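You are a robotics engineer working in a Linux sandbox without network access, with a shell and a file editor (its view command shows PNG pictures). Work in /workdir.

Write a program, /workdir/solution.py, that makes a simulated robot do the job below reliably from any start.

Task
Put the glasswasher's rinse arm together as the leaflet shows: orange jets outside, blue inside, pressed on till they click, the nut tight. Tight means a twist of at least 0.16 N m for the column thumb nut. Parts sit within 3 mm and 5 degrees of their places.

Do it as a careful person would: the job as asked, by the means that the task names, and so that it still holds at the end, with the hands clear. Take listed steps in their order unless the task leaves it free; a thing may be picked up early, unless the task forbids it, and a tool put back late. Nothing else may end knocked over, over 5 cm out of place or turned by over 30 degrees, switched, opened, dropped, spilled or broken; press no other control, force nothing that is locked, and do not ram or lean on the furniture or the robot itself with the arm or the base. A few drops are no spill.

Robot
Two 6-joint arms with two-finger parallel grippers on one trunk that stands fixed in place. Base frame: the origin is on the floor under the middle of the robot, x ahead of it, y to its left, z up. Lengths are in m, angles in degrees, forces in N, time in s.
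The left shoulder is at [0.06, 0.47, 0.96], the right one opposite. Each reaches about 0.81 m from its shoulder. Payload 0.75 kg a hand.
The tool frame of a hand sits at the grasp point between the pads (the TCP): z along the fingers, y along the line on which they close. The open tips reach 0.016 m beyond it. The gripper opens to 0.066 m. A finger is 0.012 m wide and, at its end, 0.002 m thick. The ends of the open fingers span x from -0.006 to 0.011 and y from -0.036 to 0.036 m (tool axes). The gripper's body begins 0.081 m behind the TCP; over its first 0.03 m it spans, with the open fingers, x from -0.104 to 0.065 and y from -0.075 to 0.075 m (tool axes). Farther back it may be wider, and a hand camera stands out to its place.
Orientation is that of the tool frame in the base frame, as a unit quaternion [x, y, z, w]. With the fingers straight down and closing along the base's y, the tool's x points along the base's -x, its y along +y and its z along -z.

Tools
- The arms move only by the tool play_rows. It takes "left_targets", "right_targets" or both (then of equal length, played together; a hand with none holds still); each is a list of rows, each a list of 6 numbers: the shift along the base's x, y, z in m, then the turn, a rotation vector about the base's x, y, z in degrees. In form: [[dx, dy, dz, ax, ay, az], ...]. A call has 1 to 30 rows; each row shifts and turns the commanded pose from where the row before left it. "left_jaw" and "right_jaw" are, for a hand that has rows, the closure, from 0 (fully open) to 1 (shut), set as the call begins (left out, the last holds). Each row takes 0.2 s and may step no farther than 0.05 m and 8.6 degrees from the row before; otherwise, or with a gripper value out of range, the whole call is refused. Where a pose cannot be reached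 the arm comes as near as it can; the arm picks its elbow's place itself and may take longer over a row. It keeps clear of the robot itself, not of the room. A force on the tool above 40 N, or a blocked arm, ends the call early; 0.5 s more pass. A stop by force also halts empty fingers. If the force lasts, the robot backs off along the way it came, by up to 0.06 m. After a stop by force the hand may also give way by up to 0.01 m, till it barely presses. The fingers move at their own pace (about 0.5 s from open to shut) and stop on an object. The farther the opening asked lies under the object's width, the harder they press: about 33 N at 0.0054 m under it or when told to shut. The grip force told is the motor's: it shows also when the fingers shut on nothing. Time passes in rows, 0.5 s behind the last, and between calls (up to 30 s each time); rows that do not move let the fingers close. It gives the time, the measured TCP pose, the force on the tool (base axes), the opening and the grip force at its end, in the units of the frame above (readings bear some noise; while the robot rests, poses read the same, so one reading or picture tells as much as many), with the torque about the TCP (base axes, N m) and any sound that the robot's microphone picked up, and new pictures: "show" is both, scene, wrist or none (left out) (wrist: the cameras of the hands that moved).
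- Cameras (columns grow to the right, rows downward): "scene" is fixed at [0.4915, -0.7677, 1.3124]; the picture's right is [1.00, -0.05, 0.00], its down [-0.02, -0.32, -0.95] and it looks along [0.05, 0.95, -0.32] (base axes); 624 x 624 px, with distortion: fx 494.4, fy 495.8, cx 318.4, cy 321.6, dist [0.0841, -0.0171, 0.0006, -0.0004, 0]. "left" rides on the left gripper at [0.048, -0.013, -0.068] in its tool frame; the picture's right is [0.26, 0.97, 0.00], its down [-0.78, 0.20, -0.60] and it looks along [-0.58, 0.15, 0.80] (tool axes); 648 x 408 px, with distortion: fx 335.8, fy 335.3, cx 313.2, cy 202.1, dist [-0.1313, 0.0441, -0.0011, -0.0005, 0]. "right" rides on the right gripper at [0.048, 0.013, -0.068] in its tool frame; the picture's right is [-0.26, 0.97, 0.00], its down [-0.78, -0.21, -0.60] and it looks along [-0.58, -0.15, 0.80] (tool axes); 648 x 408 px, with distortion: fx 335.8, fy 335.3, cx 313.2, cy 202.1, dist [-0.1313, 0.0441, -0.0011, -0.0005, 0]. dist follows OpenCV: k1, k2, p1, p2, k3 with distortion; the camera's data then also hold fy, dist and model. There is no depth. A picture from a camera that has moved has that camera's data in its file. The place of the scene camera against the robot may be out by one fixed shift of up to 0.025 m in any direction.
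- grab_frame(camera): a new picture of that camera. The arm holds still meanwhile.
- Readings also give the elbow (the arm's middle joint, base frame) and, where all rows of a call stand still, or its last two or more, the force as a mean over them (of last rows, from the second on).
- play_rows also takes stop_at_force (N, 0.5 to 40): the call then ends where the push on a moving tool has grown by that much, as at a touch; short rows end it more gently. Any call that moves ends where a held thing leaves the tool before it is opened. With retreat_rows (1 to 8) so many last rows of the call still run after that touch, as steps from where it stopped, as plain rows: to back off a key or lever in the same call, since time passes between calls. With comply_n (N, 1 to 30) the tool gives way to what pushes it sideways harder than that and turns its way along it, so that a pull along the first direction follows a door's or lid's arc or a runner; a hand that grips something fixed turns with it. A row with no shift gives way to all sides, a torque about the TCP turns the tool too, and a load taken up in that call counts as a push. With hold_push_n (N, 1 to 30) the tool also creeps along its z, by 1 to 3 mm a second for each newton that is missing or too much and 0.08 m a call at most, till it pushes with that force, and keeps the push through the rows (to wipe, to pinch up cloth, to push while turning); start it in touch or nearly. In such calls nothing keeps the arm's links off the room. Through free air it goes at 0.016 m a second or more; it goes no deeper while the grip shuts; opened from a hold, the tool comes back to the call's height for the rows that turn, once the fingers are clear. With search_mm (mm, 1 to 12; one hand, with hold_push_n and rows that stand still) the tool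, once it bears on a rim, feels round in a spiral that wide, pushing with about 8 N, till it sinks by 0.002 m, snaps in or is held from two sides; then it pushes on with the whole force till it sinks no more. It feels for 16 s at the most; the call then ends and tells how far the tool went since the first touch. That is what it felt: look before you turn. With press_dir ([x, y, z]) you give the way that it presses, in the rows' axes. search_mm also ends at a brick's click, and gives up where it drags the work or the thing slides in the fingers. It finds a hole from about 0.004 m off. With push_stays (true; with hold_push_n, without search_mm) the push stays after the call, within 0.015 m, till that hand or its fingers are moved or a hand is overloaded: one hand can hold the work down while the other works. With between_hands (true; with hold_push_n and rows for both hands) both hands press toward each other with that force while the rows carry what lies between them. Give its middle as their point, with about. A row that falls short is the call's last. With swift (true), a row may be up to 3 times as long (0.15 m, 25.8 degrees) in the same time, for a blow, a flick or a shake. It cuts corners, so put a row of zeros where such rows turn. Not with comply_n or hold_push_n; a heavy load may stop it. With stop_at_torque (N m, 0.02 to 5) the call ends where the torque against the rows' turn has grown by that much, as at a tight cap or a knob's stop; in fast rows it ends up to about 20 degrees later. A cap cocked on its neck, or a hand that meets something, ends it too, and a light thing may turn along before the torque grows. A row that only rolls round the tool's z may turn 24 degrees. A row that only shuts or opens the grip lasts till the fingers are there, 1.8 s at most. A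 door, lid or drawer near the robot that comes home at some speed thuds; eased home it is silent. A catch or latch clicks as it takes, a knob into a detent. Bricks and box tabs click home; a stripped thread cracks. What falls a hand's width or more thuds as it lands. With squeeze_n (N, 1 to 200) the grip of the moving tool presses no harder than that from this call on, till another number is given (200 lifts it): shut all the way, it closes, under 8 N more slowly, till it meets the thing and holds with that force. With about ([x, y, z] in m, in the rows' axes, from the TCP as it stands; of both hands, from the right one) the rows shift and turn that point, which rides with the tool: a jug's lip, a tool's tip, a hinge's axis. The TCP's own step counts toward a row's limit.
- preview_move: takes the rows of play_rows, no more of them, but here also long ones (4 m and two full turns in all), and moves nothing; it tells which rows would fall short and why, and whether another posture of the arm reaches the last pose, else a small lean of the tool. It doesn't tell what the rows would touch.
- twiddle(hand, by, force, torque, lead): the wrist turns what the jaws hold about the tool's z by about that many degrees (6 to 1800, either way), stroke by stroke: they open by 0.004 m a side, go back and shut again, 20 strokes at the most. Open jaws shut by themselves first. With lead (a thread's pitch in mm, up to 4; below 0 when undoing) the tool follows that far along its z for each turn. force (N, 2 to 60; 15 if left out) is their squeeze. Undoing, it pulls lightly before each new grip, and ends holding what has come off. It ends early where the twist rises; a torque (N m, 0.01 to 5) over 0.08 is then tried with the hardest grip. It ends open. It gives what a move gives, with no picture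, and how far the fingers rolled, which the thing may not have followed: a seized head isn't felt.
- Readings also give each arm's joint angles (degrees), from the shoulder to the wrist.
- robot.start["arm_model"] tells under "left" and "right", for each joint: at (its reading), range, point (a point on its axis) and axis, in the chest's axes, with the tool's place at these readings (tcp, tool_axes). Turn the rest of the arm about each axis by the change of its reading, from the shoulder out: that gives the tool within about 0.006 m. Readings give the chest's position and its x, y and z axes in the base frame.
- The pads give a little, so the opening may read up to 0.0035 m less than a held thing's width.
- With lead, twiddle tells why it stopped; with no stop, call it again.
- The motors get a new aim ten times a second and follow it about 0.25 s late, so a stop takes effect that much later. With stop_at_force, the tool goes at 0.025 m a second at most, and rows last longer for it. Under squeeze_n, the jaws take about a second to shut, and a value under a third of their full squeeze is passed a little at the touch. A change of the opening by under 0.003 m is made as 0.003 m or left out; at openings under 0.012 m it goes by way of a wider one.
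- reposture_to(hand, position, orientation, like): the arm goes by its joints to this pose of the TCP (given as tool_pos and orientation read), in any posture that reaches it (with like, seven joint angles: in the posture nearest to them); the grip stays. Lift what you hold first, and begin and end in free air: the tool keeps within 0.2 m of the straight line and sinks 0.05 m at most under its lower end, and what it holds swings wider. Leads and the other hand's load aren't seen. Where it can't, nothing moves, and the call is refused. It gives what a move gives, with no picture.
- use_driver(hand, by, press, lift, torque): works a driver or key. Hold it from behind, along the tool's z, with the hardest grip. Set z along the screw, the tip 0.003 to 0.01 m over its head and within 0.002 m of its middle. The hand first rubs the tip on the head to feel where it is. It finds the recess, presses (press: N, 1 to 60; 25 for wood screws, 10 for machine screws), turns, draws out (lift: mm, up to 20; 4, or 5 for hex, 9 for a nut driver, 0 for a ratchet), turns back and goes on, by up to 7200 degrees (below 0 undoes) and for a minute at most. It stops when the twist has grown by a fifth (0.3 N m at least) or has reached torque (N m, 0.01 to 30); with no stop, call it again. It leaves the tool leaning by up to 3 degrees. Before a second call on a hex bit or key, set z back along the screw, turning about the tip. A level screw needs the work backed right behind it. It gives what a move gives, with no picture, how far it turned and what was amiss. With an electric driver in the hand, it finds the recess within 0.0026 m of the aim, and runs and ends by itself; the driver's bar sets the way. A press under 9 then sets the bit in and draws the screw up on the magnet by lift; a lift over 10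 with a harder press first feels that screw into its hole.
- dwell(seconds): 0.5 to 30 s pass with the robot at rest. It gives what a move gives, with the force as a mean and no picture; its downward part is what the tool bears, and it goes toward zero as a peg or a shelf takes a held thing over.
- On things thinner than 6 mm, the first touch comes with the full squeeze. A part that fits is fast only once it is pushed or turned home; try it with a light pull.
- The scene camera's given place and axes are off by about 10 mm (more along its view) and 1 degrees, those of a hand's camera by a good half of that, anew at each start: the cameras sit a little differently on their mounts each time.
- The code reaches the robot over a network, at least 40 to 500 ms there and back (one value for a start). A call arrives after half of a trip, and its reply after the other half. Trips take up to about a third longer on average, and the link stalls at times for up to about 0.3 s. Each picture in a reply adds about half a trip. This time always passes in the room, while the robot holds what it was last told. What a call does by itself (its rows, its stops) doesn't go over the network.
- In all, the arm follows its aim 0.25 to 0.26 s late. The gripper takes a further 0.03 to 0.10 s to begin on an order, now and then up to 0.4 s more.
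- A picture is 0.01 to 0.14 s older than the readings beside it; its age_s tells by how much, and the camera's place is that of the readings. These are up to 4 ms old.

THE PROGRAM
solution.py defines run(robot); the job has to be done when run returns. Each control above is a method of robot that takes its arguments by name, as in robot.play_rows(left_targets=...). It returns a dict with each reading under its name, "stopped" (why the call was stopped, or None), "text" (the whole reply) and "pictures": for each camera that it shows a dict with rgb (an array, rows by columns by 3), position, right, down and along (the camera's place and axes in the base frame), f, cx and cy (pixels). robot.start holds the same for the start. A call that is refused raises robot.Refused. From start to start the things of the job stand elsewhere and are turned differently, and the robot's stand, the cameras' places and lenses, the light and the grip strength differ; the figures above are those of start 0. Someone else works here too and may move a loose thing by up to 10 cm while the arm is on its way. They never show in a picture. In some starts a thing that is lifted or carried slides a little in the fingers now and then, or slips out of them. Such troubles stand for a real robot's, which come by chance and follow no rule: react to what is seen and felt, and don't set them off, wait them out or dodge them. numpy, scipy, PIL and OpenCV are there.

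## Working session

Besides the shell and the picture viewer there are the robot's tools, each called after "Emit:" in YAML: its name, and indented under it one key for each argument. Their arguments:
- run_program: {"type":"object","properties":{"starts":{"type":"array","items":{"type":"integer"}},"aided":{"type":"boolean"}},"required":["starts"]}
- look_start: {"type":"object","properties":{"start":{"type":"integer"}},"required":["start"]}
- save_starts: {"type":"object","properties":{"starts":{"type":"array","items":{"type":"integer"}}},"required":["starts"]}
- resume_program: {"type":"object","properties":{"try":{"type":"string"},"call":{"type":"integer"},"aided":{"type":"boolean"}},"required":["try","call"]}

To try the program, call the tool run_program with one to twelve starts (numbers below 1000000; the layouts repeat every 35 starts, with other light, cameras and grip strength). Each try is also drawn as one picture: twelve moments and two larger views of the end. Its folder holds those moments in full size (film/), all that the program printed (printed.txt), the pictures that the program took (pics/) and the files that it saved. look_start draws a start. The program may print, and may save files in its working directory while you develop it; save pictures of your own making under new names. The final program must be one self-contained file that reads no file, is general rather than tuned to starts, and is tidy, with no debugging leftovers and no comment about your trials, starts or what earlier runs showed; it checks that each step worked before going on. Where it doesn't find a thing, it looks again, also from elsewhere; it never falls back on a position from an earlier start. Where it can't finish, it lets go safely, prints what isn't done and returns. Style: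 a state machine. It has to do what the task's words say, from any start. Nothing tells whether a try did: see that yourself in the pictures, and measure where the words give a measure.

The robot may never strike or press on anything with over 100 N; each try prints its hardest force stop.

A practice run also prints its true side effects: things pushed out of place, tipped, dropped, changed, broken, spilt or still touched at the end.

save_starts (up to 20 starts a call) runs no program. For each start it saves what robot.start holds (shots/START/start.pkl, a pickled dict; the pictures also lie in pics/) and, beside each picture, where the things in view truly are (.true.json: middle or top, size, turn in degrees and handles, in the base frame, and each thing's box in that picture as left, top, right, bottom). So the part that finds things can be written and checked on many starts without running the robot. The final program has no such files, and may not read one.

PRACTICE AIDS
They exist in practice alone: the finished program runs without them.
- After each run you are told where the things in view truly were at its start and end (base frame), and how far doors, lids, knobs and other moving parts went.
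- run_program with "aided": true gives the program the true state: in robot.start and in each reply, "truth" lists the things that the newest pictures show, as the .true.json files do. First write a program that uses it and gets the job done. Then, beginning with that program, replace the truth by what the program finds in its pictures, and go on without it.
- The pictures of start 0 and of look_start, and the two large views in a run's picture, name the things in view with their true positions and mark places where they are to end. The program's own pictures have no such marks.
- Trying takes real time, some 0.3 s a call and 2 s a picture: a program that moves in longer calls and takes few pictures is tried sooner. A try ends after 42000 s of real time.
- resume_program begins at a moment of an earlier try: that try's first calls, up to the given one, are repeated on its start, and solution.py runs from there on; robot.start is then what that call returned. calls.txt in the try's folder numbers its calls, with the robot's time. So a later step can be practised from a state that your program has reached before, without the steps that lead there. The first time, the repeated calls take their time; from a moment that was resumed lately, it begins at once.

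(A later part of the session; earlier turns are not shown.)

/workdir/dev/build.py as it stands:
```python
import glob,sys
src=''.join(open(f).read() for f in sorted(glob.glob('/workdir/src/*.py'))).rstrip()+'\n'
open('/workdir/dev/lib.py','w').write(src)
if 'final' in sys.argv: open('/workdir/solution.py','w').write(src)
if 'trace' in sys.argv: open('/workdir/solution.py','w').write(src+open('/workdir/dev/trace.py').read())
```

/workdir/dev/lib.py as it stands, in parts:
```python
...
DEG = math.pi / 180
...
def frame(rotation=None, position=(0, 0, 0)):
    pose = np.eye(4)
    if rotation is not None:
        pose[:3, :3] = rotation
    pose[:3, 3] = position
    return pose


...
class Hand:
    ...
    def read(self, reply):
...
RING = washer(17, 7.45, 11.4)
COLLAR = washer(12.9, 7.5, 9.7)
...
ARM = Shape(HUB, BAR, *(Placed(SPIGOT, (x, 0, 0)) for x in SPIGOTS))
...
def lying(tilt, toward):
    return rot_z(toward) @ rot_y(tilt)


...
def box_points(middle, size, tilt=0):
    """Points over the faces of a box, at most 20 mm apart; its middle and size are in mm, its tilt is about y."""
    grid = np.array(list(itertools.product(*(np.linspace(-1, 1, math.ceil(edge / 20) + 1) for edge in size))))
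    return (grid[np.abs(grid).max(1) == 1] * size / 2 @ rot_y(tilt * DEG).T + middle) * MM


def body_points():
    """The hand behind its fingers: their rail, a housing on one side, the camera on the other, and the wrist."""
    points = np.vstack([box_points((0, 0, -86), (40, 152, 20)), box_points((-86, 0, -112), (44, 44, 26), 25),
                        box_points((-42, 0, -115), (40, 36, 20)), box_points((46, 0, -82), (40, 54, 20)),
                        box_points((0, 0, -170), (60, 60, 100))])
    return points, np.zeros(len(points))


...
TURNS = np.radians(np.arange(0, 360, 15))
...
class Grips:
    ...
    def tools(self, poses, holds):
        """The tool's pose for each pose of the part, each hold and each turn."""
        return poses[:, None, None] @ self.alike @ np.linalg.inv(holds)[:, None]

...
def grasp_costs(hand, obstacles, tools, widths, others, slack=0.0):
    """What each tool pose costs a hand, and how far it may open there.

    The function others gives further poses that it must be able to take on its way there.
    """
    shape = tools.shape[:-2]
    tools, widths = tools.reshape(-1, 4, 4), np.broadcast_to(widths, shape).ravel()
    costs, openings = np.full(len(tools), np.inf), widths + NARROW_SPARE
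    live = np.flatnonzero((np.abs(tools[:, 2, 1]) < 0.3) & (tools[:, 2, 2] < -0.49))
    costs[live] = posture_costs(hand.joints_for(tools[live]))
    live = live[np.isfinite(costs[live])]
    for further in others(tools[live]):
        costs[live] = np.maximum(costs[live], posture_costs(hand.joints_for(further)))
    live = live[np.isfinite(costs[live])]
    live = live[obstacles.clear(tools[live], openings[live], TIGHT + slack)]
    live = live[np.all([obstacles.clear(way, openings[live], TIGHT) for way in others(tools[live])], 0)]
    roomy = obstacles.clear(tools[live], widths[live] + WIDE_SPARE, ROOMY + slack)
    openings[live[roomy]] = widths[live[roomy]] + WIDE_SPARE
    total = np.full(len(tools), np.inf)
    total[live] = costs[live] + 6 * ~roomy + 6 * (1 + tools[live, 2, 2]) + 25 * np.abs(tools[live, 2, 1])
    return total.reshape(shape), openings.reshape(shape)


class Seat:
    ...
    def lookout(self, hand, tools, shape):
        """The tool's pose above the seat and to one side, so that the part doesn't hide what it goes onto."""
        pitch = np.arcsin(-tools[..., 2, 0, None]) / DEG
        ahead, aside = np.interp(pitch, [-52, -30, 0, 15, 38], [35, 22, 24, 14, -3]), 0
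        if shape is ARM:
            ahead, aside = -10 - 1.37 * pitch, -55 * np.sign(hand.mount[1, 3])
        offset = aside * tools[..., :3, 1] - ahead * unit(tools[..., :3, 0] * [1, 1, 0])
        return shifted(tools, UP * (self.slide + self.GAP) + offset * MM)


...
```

View /workdir/dev/m.png

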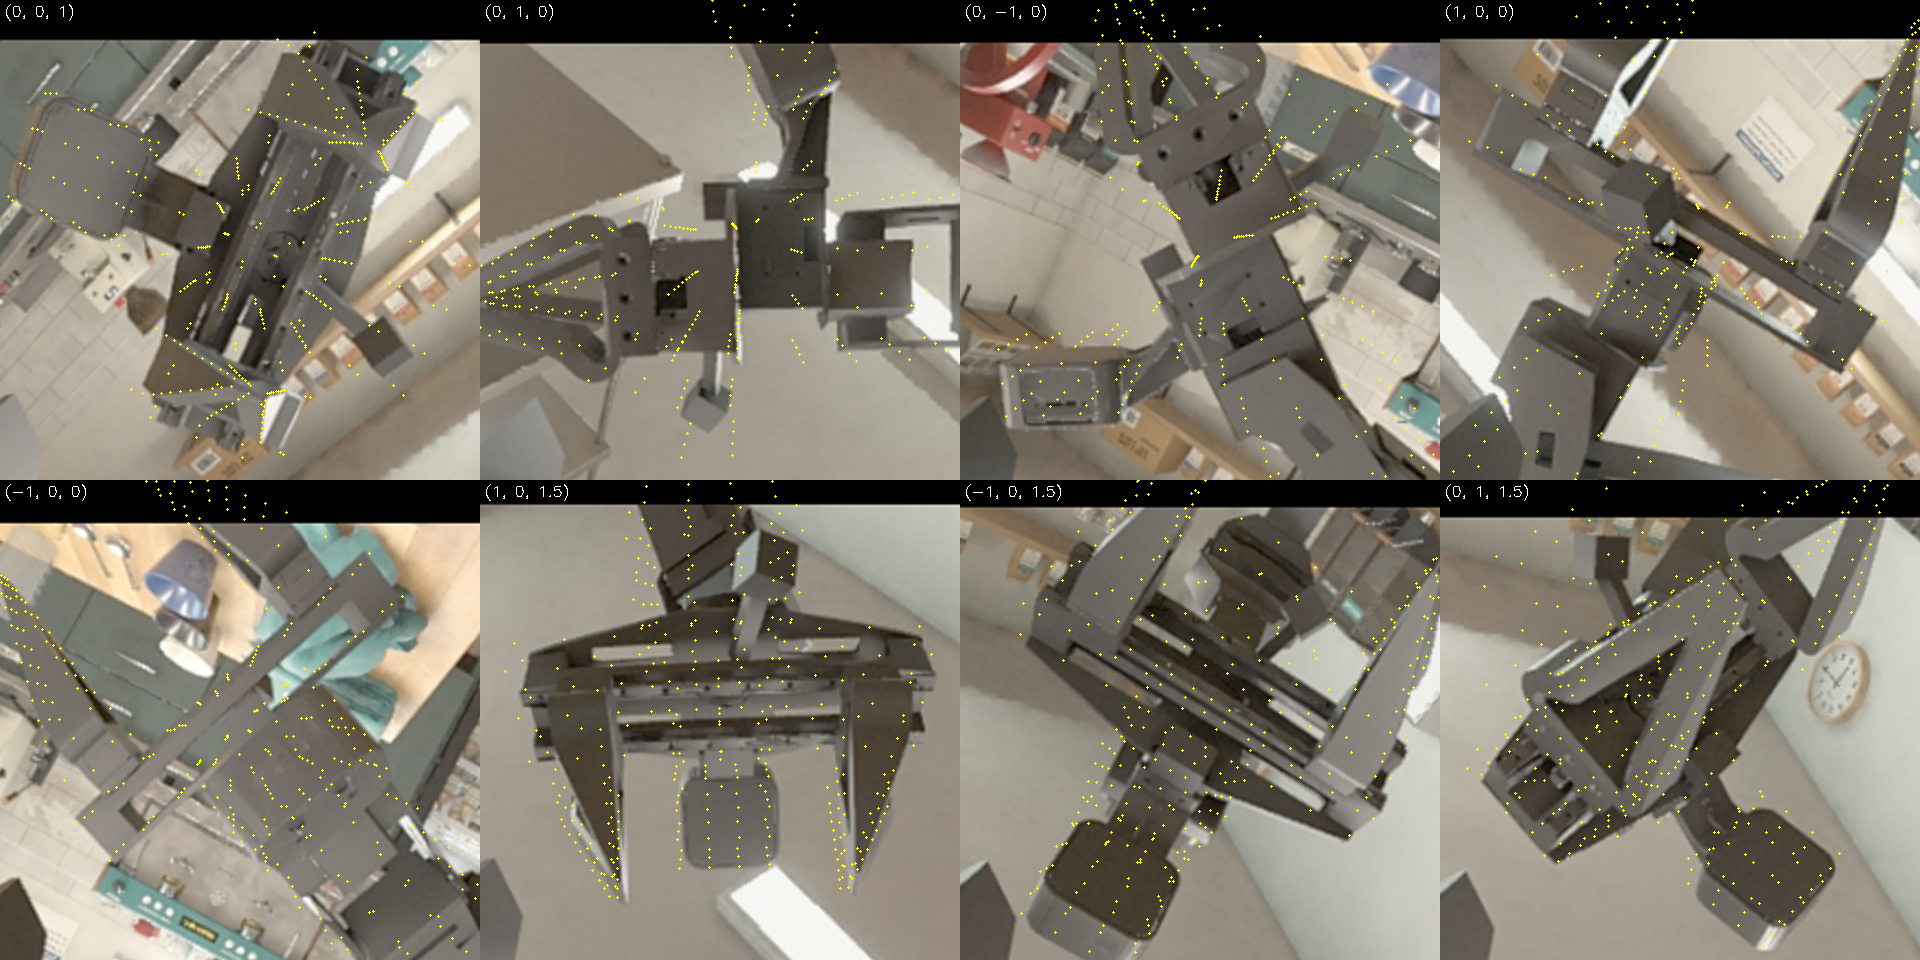

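```bash
cd /workdir && cat > dev/sub.py <<'E'
def sub(f,a,b,n=1):
    f='/workdir/'+f; s=open(f).read(); assert s.count(a)>=1,(f,a); assert n==0 or s.count(a)==n,(f,a,s.count(a)); open(f,'w').write(s.replace(a,b))
def cut(f,a,b,new):
    f='/workdir/'+f; s=open(f).read(); i=s.index(a); j=s.index(b,i); open(f,'w').write(s[:i]+new+s[j:])
H,C,SH,F,P,S,M,V,J,T=['src/'+n+'.py' for n in '30_hand 40_calibration 50_shapes 60_finding 70_planning 75_scene 80_moving 85_seeing 90_job'.split()]+['dev/trace.py']
E
python - <<'E'
import sys; sys.path.insert(0,'dev')
from sub import *
sub(P,'box_points((-86, 0, -112), (44, 44, 26), 25)','box_points((-87, 0, -114), (48, 46, 30), 25)')
sub(P,'(np.abs(tools[:, 2, 1]) < 0.3)','(np.abs(tools[:, 2, 1]) < 0.5)')
sub(P,'''    if shape is ARM:
        ways = [''','''    if shape in (RING, COLLAR):
        ways += [(frame(lying(40 * DEG, a)), 12) for a in TURNS[::3]]
    if shape is ARM:
        ways = [''')
E
python dev/build.py && cd dev && (python tplan.py 2 3 4 5 6 7 8 9 10 11 13 14 15 16 18 20 21 > /tmp/a.txt 2>&1 & python tplan.py 22 23 24 25 27 28 30 31 32 33 35 47 52 54 61 64 69 71 > /tmp/b.txt 2>&1; wait; cat /tmp/a.txt /tmp/b.txt | sed -E 's/ PAIR:[LR][^ ]*//g')
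```

```text
2 11s re2 drag 0 in88 ring:L-7(1) arm:L15(3)@60 blue:L-45(5) blue:R-52n(18) oran:L-52n(18) oran:R90(34)>[42,-12]L-45 coll:L-15(15) nut:R-0(33)>[32,0]L-0
3 9s re2 drag 0 in87 ring:L-7(1) arm:L15(2)@60 blue:R-52n(11) blue:L-180e(43)>[37,24]L-45 oran:R-52(5) oran:L-52(5) coll:L-23(2) nut:R-15(33)>[31,-0]L-0
4 9s re3 drag 0 in65 ring:L-7(1) arm:L30(7)@30 blue:R98(32)>[42,-4]L-52 blue:L-90(30)>[51,28]L-52 oran:L-52(5) oran:L-45n(17) coll:L-30(3) nut:R23(39)>[36,4]L-0n
5 7s re1 drag 11 in77 ring:L-7(1) arm:L-23(4)@60 blue:R-52(5) blue:L-52(6) oran:L-45(5) oran:L-52(5) coll:R38(9) nut:R7(32)>[31,3]L-0
6 8s re2 drag 55 in61 slL-0(1) ring:L-15(2) arm:L30n(12)@45 blue:L-52(6) blue:R-52(4) oran:L-52(5) oran:L-45(5) coll:R-15(29)>[38,-5]L-15 nut:R45(40)>[32,19]L-0
7 11s re4 drag 0 in60 ring:L-7(1) arm:L30T(39)>[51,16]L-7@15 blue:L-45(4) blue:R45(31)>[51,8]L-15 oran:L-45(5) oran:R90(31)>[37,-4]L-45 coll:L-23(3) nut:R15(29)>[37,4]L-0
8 6s re1 drag 50 in61 slL7(1) ring:L-23(3) arm:R38(22)@60 blue:R-52n(11) blue:L-52(4) oran:L-52n(11) oran:R-52n(11) coll:L30(6) nut:R-30(34)>[31,14]L-0
9 11s re3 drag 40 in64 slL-0(1) ring:L-7(1) arm:L-15(1)@45 blue:L-52n(17) blue:R-52(4) oran:L-45n(18) oran:R98(33)>[42,-4]L-52 coll:R30(30)>[37,-4]L-15 nut:L-38(31)>[37,24]L-0
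10 9s re2 drag 10 in62 ring:L-7(1) arm:L38(8)@60 blue:L-52(4) blue:L-38n(12) oran:L-52(5) oran:R98(33)>[42,-8]L-52 coll:L-15(2) nut:R30(39)>[32,8]L-0n
11 13s re3 drag 15 in61 slL-0(1) ring:L-7(1) arm:L-7(0)@60 blue:L90(31)>[37,20]L-52 blue:R-98(32)>[42,-12]L-45 oran:L-45(5) oran:L-52(6) coll:L-7(1) nut:R-23(32)>[32,8]L-0
13 6s re1 drag 11 in62 ring:L-7(1) arm:L30(6)@165 blue:L-45(4) blue:L-45(4) oran:L-45(6) oran:L-45(6) coll:R38(8) nut:L30(30)>[46,19]L-0
14 11s re4 drag 50 in61 slL-0(1) ring:L-15(2) arm:L45T(41)>[52,20]L-7@90 blue:R-52(5) blue:L75(31)>[48,28]L-52 oran:R-52n(19) oran:L82(30)>[48,32]L-45 coll:L-15(2) nut:R38(35)>[33,12]L-0
15 9s re2 drag 64 in60 slL7(1) ring:L15(6) arm:R38(10)@105 blue:L-90(31)>[51,21]L-52 blue:L-38(5) oran:R-52(5) oran:L-52(6) coll:L-15(2) nut:R-0(32)>[31,1]L-0
16 11s re3 drag 0 in63 ring:L-7(1) arm:L-23n(9)@60 blue:R90(30)>[37,-9]R-45 blue:L-52(9) oran:L-45(5) oran:R82(33)>[46,-13]L-45 coll:R38(8) nut:R15(33)>[31,3]L-0
18 11s re3 drag 25 in61 slL-0(1) ring:L-7(1) arm:L15(2)@60 blue:L-45n(11) blue:R-52(4) oran:L-45(5) oran:R-105(33)>[46,-4]L-52 coll:R-30(29)>[46,4]L-15 nut:L-15(31)>[37,24]L-0
20 8s re2 drag 47 in62 slR38(2) ring:L-7(1) arm:L-23n(7)@45 blue:R-45(5) blue:L112(32)>[45,25]L-52 oran:R-45(4) oran:L-52n(11) coll:R-30(5) nut:R45(37)>[30,22]L-0
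21 11s re3 drag 60 in63 slL-0(1) ring:L-15(2) arm:L-7(1)@45 blue:L-52(6) blue:L-52(5) oran:L-135(38)>[36,33]L-45 oran:R82(31)>[36,-7]L-52 coll:L-7(1) nut:L15(28)>[45,9]L-0
22 10s re3 drag 18 in72 slL15(1) ring:L-7(1) arm:L30(6)@15 blue:R98(32)>[42,-4]L-52 blue:L90(30)>[51,32]L-52 oran:L-52n(22) oran:R-52(4) coll:L-30(4) nut:L45(33)>[51,24]L-0
23 9s re2 drag 50 in61 slL-0(1) ring:L-7(1) arm:L-0(1)@30 blue:R-45(5) blue:L-52(6) oran:L-68n(47)>[37,9]L-52 oran:L-52(5) coll:L-23(5) nut:R-15(28)>[37,5]L-0
24 8s re2 drag 60 in61 slL-7(1) ring:L-7(1) arm:L7(2)@135 blue:L-52(5) blue:L-52(5) PAIR:!!NONE oran:L-98(31)>[42,14]L-52 oran:L-45(8) coll:L-15(2) nut:R23(32)>[37,6]L-0
25 5s re1 drag 67 in61 slL23(2) ring:L-7(1) arm:L38n(15)@135 blue:L-52(4) blue:L-52(5) oran:R-52(5) oran:L-45(5) coll:R38(9) nut:R-7(32)>[32,1]L-0
27 13s re4 drag 50 in61 slL-0(1) ring:L-7(1) arm:L15(2)@60 blue:L-45(4) blue:L128(34)>[41,32]L-45 oran:L90(32)>[37,28]L-45 oran:R82n(40)>[36,-12]L-45 coll:L38n(15) nut:R38(35)>[31,12]L-0
28 15s re4 drag 20 in64 slL-0(1) ring:L-7(1) arm:L30n(13)@135 blue:L-52(8) blue:L-105(31)>[37,28]L-45 oran:L82(31)>[51,20]L-45 oran:L112n(38)>[42,-4]R-45 coll:L-0(1) nut:R-15(28)>[37,4]L-0
30 13s re4 drag 0 in72 ring:L-7(1) arm:L-15(1)@30 blue:L-45(4) blue:L-52(5) oran:L90(31)>[36,24]L-52 oran:R-75(33)>[41,-4]L-52 coll:L68n(58)>[36,24]L15 nut:R15(39)>[31,0]L-0n
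31 14s re4 drag 25 in63 slL-0(1) ring:L-23(2) arm:L-15(1)@90 blue:R-52n(18) blue:L-52(7) oran:R82(31)>[37,-4]L-52 oran:L105(30)>[37,-4]R-52 coll:L60n(48)>[37,4]L15 nut:R-15(33)>[31,8]L-0
32 8s re2 drag 81 in62 slL-0(5) ring:L-23(1) arm:L-7(0)@120 blue:L-52(4) blue:R-52(5) oran:L-45(5) oran:R82(33)>[37,-4]L-52 coll:L-7(1) nut:L30(30)>[51,20]L-0
33 9s re2 drag 0 in87 ring:L-7(1) arm:L-15(1)@30 blue:L-45(6) blue:L-52(6) oran:L-52(5) oran:L98(30)>[46,28]L-52 coll:L-0(2) nut:R23(31)>[37,4]L-0
35 9s re3 drag 0 in60 ring:L-7(1) arm:L7(2)@105 blue:L-45(5) blue:R90(32)>[41,-8]L-52 oran:L-45(5) oran:R90(34)>[41,-8]L-52 coll:L-30(2) nut:L45(32)>[51,20]L-0
47 20s re6 drag 45 in61 slL-0(1) ring:L-7(1) arm:L-23(5)@45 blue:L90(31)>[37,20]L-52 blue:R-98(33)>[42,-12]L-45 oran:L90(31)>[37,28]L-52 oran:R105(31)>[38,-8]R-45 coll:L68n(48)>[37,24]L-0 nut:R-38n(41)>[32,16]L-0
52 8s re2 drag 0 in55 ring:L-7(1) arm:L7(1)@135 blue:L-45(5) blue:R-52(5) oran:L-52(8) oran:L-52(4) coll:R-30(28)>[37,3]L-7 nut:R-15(29)>[37,3]L-0
54 12s re3 drag 0 in65 ring:L-7(1) arm:L30n(12)@45 blue:L-45(5) blue:L-52(6) oran:L90(31)>[37,28]L-52 oran:R7(31)>[42,-5]L-30 coll:L-7(2) nut:L-23(29)>[37,24]L-0
61 10s re3 drag 0 in76 ring:L-7(1) arm:L-23(2)@60 blue:L-45(4) blue:L-52(6) oran:L-45(5) oran:R98(34)>[46,-8]L-45 coll:L45(31)>[42,28]L-7 nut:R-38(36)>[36,12]L-0
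64 10s re4 drag 45 in63 slL-7(1) ring:L-7(1) arm:L30T(39)>[50,26]L-7@60 blue:L112(32)>[46,14]L-45 blue:R-52(7) oran:R-52(6) oran:L-52(6) coll:L52n(35)>[37,34]L-7 nut:L-15(28)>[37,34]L-0
69 15s re6 drag 47 in63 slL23(2) ring:L-23(3) arm:R30T(39)>[42,3]L-7@120 blue:R-180en(49)>[42,-1]L-45 blue:L-45(7) oran:L105(31)>[42,-1]R-52 oran:R-75(33)>[42,-1]L-45 coll:R-30(28)>[42,3]L-15 nut:R-15(33)>[36,3]L-0
71 9s re3 drag 55 in62 slL-0(1) ring:L52(30)>[37,20]L-7 arm:L-23(1)@150 blue:L-52(6) blue:R-52(5) oran:R-52(6) oran:L-180en(49)>[37,20]L-52 coll:L-23(3) nut:L-38(30)>[51,20]L-0
```

```bash
cd /workdir && ls && wc -l src/* && python dev/build.py trace && wc -l solution.py && python -c "import ast;ast.parse(open('solution.py').read())"
```

```text
ck
data
dev
pics
runs
shots
solution.py
src
src_020
src_021
start0
    16 src/00_head.py
   155 src/10_geometry.py
   123 src/20_camera.py
   198 src/30_hand.py
   182 src/40_calibration.py
   237 src/50_shapes.py
   191 src/60_finding.py
   380 src/70_planning.py
   123 src/75_scene.py
   158 src/80_moving.py
   149 src/85_seeing.py
   539 src/90_job.py
  2451 total
2585 solution.py
```

```bash
cd /workdir && cat src/00_head* src/30_hand*
```

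```text
"""Puts the glasswasher's rinse arm together as the leaflet shows."""
import collections
import functools
import itertools
import math

import cv2
import numpy as np
from scipy.optimize import least_squares
from scipy.spatial.transform import Rotation

cv2.setNumThreads(1)
MM = 0.001
DEG = math.pi / 180


# ------------------------------------------------------------------ one arm with its hand and camera

FULL_OPENING = 0.066
# Each joint rests somewhere in a band round its command: friction sets the width, weight the middle.
LAG_HALF_BAND = np.radians([0.12, 0.55, 0.42, 0.2, 0.21, 0.18])
LAG_MIDDLE = np.radians([0.0, -0.7, -0.35, 0.0, -0.1, 0.0])
LAG_PER_TORQUE = np.radians([0.25, 0.3, 0.34, 1.6, 0.65, 2.2])
SAG_AT_REST = np.radians([0.0, -0.6, -0.33, 0.0, -0.1, 0.0])
ROW_TURN = 8.2 * DEG
ROLL_TURN = 23 * DEG


def nominal_mount(side):
    s = 1 if side == 'left' else -1
    axes = np.array([[0.2565 * s, 0.9665, 0], [-0.776, 0.2058 * s, -0.5965], [-0.5765, 0.153 * s, 0.8026]]).T
    return frame(Rotation.from_matrix(axes).as_matrix(), [0.0475, -0.013 * s, -0.0675])


def lifted(q, angle):
    """The joint readings with the whole arm raised at its shoulder."""
    return q - np.eye(6)[1] * angle


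class Hand:
    """Takes true poses in the base frame and turns them into rows for the robot."""

    def __init__(self, rig, side, start):
        self.rig, self.side = rig, side
        self.set_errors(np.zeros(15))
        self.read(start)
        self.middle = LAG_MIDDLE.copy()
        self.sense = np.zeros(6)
        self.load = None
        self.shunned = []
        self.recover_command()

    def set_errors(self, errors):
        """Six joint offsets, the shift of the arm's foot, and the shift and turn of the camera on its mount."""
        self.errors = np.array(errors)
        self.mount = nominal_mount(self.side) @ frame(rot_of(errors[12:15]), errors[9:12])

    def read(self, reply):
        q = np.radians(reply[self.side + '_joint angles'])[[0, 1, 3, 4, 5, 6]]
        if self.side == 'left':
            q = q * [-1, 1, 1, -1, 1, -1]
        told = frame(Rotation.from_quat(reply[self.side + '_orientation']).as_matrix(), reply[self.side + '_tool_pos'])
        weights = np.array([1 / (0.08 * MM)] * 3 + [1 / (0.05 * DEG)] * 3)
        system = np.vstack([jacobian(self.side, q) * weights[:, None], np.eye(6) / (0.035 * DEG)])
        misfit = np.r_[step_between(forward(self.side, q), told) * weights, np.zeros(6)]
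        self.q = q + np.linalg.lstsq(system, misfit, rcond=None)[0]
        self.opening = float(reply[self.side + '_gripper_width'])
        self.grip_force = float(reply[self.side + '_gripper_force'])
        self.force = np.array(reply[self.side + '_force'], float)
        _, points, axes = chain(self.side, self.q)
        self.torques = np.cross(axes, points[4] - points) @ self.force + axes @ reply[self.side + '_moment']

    def recover_command(self):
        """Works out from the motors' torques where the robot holds its command, as after a stop."""
        self.command = self.q + SAG_AT_REST - LAG_PER_TORQUE * self.torques

    def pose_at(self, q):
        return shifted(forward(self.side, q + self.errors[:6]), self.errors[6:9])

    @property
    def pose(self):
        return self.pose_at(self.q)

    @property
    def tied(self):
        """Whether the hand holds a part that sits on its seat."""
        return bool(self.load and self.load.part.mounted)

    def joints_for(self, poses):
        """Joint readings at which the tool truly has a pose, or each of some poses; NaN where out of reach."""
        q = solve_joints(self.side, shifted(poses, -self.errors[6:9])) - self.errors[:6]
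        return np.where(np.all((q >= JOINT_MIN) & (q <= JOINT_MAX), -1, keepdims=True), q, np.nan)

    def commands_along(self, path):
        """Commands that make the joints follow a path, allowing for the friction band of each."""
        commands, last = [], self.q
        lag = self.command - self.q
        for q in path:
            moving = np.abs(q - last) > 0.05 * DEG
            self.sense = np.where(moving, np.sign(q - last), self.sense)
            lag = np.where(moving, self.middle + self.sense * LAG_HALF_BAND, lag)
            last = np.where(moving, q, last)
            commands.append(last + lag)
        return commands

    def rows_for(self, commands):
        """Rows through the commands, split where a step is too long, with the command that each row ends on."""
        rows, ends, last = [], [], self.command
        for command in commands:
            turn = ROLL_TURN if np.allclose(command[:5], last[:5]) else 8.5 * DEG
            for pieces in itertools.count(1):
                qs = np.linspace(last, command, pieces + 1)
                poses = [forward(self.side, q) for q in qs]
                steps = np.array([step_between(a, b) for a, b in zip(poses, poses[1:])])
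                if np.linalg.norm(steps[:, :3], axis=1).max() < 0.048 and \
                        np.linalg.norm(steps[:, 3:], axis=1).max() < turn:
                    break
            rows += [[*map(float, s[:3]), *map(float, np.degrees(s[3:]))] for s in steps]
            ends += list(qs[1:])
            last = command
        return rows, ends

    def learn_lag(self, before):
        """Follows the middle of each friction band, from the joints that have just moved in free air."""
        moved = (self.q - before) * self.sense > 0.2 * DEG
        seen = self.command - self.q - self.sense * LAG_HALF_BAND
        self.middle = np.where(moved, self.middle + 0.5 * (seen - self.middle), self.middle)

    def path_by_joints(self, goal, start=None, speed=0.2):
        start = self.q if start is None else start
        marks = [self.pose_at(q) for q in np.linspace(start, goal, 7)]
        steps = np.array([step_between(a, b) for a, b in zip(marks, marks[1:])])
        rows = 6 * max(np.linalg.norm(steps[:, :3], axis=1).max() / (0.2 * speed),
                       np.linalg.norm(steps[:, 3:], axis=1).max() / (0.95 * ROW_TURN))
        return list(np.linspace(start, goal, max(1, math.ceil(rows)) + 1)[1:])

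    def path_straight(self, goal, start=None, speed=0.1):
        """Joint readings along a straight move of the tool; None if any of it is out of reach."""
        start = self.pose if start is None else start
        step = step_between(start, goal)
        rows = max(1, math.ceil(max(np.linalg.norm(step[:3]) / (0.2 * speed), np.linalg.norm(step[3:]) / ROW_TURN)))
        path = [self.joints_for(nudged(start, step * (k + 1) / rows)) for k in range(rows)]
        return None if np.isnan(path).any() else path

    def path_up(self, rise):
        return self.path_straight(shifted(self.pose, UP * rise)) or self.path_by_joints(lifted(self.q, rise / 0.4))


class Rig:
    """The robot's two arms: sends their calls and keeps their readings."""

    def __init__(self, robot):
        self.robot = robot
        self.reply = robot.start
        self.clicks = 0
        self.hands = {side: Hand(self, side, robot.start) for side in SHOULDERS}

    def call(self, control, **arguments):
        self.reply = getattr(self.robot, control)(**arguments)
        self.clicks += sum(str(self.reply.get('heard')).count(word) for word in ('snap', 'click'))
        for hand in self.hands.values():
            if hand.side + '_tool_pos' in self.reply:
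                hand.read(self.reply)
        return self.reply

    def view(self, hand):
        return View(hand, self.reply['pictures'][hand.side])

    def fell_short(self):
        return bool(self.reply.get('stopped')) or 'out of reach' in self.reply['text']

    def play(self, commands, openings=None, rest=0, look=False, **options):
        """Plays each hand's commands (a dict by hand) together; False if the robot ended the move early."""
        plans = {hand: hand.rows_for(path) for hand, path in commands.items()}
        length = max(len(rows) for rows, _ in plans.values()) + rest
        for first in range(0, length, 30):
            count = min(30, length - first)
            arguments = dict(options)
            for hand, (rows, ends) in plans.items():
                arguments[hand.side + '_targets'] = (rows[first:first + count] + [[0.0] * 6] * count)[:count]
                if openings and hand in openings:
                    arguments[hand.side + '_jaw'] = float(np.clip(1 - openings[hand] / FULL_OPENING, 0, 1))
            if look and first + count == length:
                arguments['show'] = 'wrist'
            self.call('play_rows', **arguments)
            if self.fell_short():
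                for hand in plans:
                    hand.recover_command()
                return False
            for hand, (_, ends) in plans.items():
                if ends:
                    hand.command = ends[min(first + count, len(ends)) - 1]
        return True

    def take_command(self, hand):
        """Tells the robot anew where to hold a hand, so that both agree on it. Only in free air."""
        tool = forward(hand.side, hand.command)
        try:
            self.call('reposture_to', hand=hand.side, position=tool[:3, 3].tolist(),
                      orientation=Rotation.from_matrix(tool[:3, :3]).as_quat().tolist(),
                      like=list(self.reply[hand.side + '_joint angles']))
        except self.robot.Refused:
            hand.recover_command()

    def follow(self, paths, free=True, **options):
        """Moves each hand's joints along its path (a dict by hand)."""
        before = {hand: (path[-2] if len(path) > 1 else hand.q) for hand, path in paths.items() if path}
        done = self.play({hand: hand.commands_along(path) for hand, path in paths.items()}, **options)
        if done and free:
            for hand, q in before.items():
                hand.learn_lag(q)
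        return done
```

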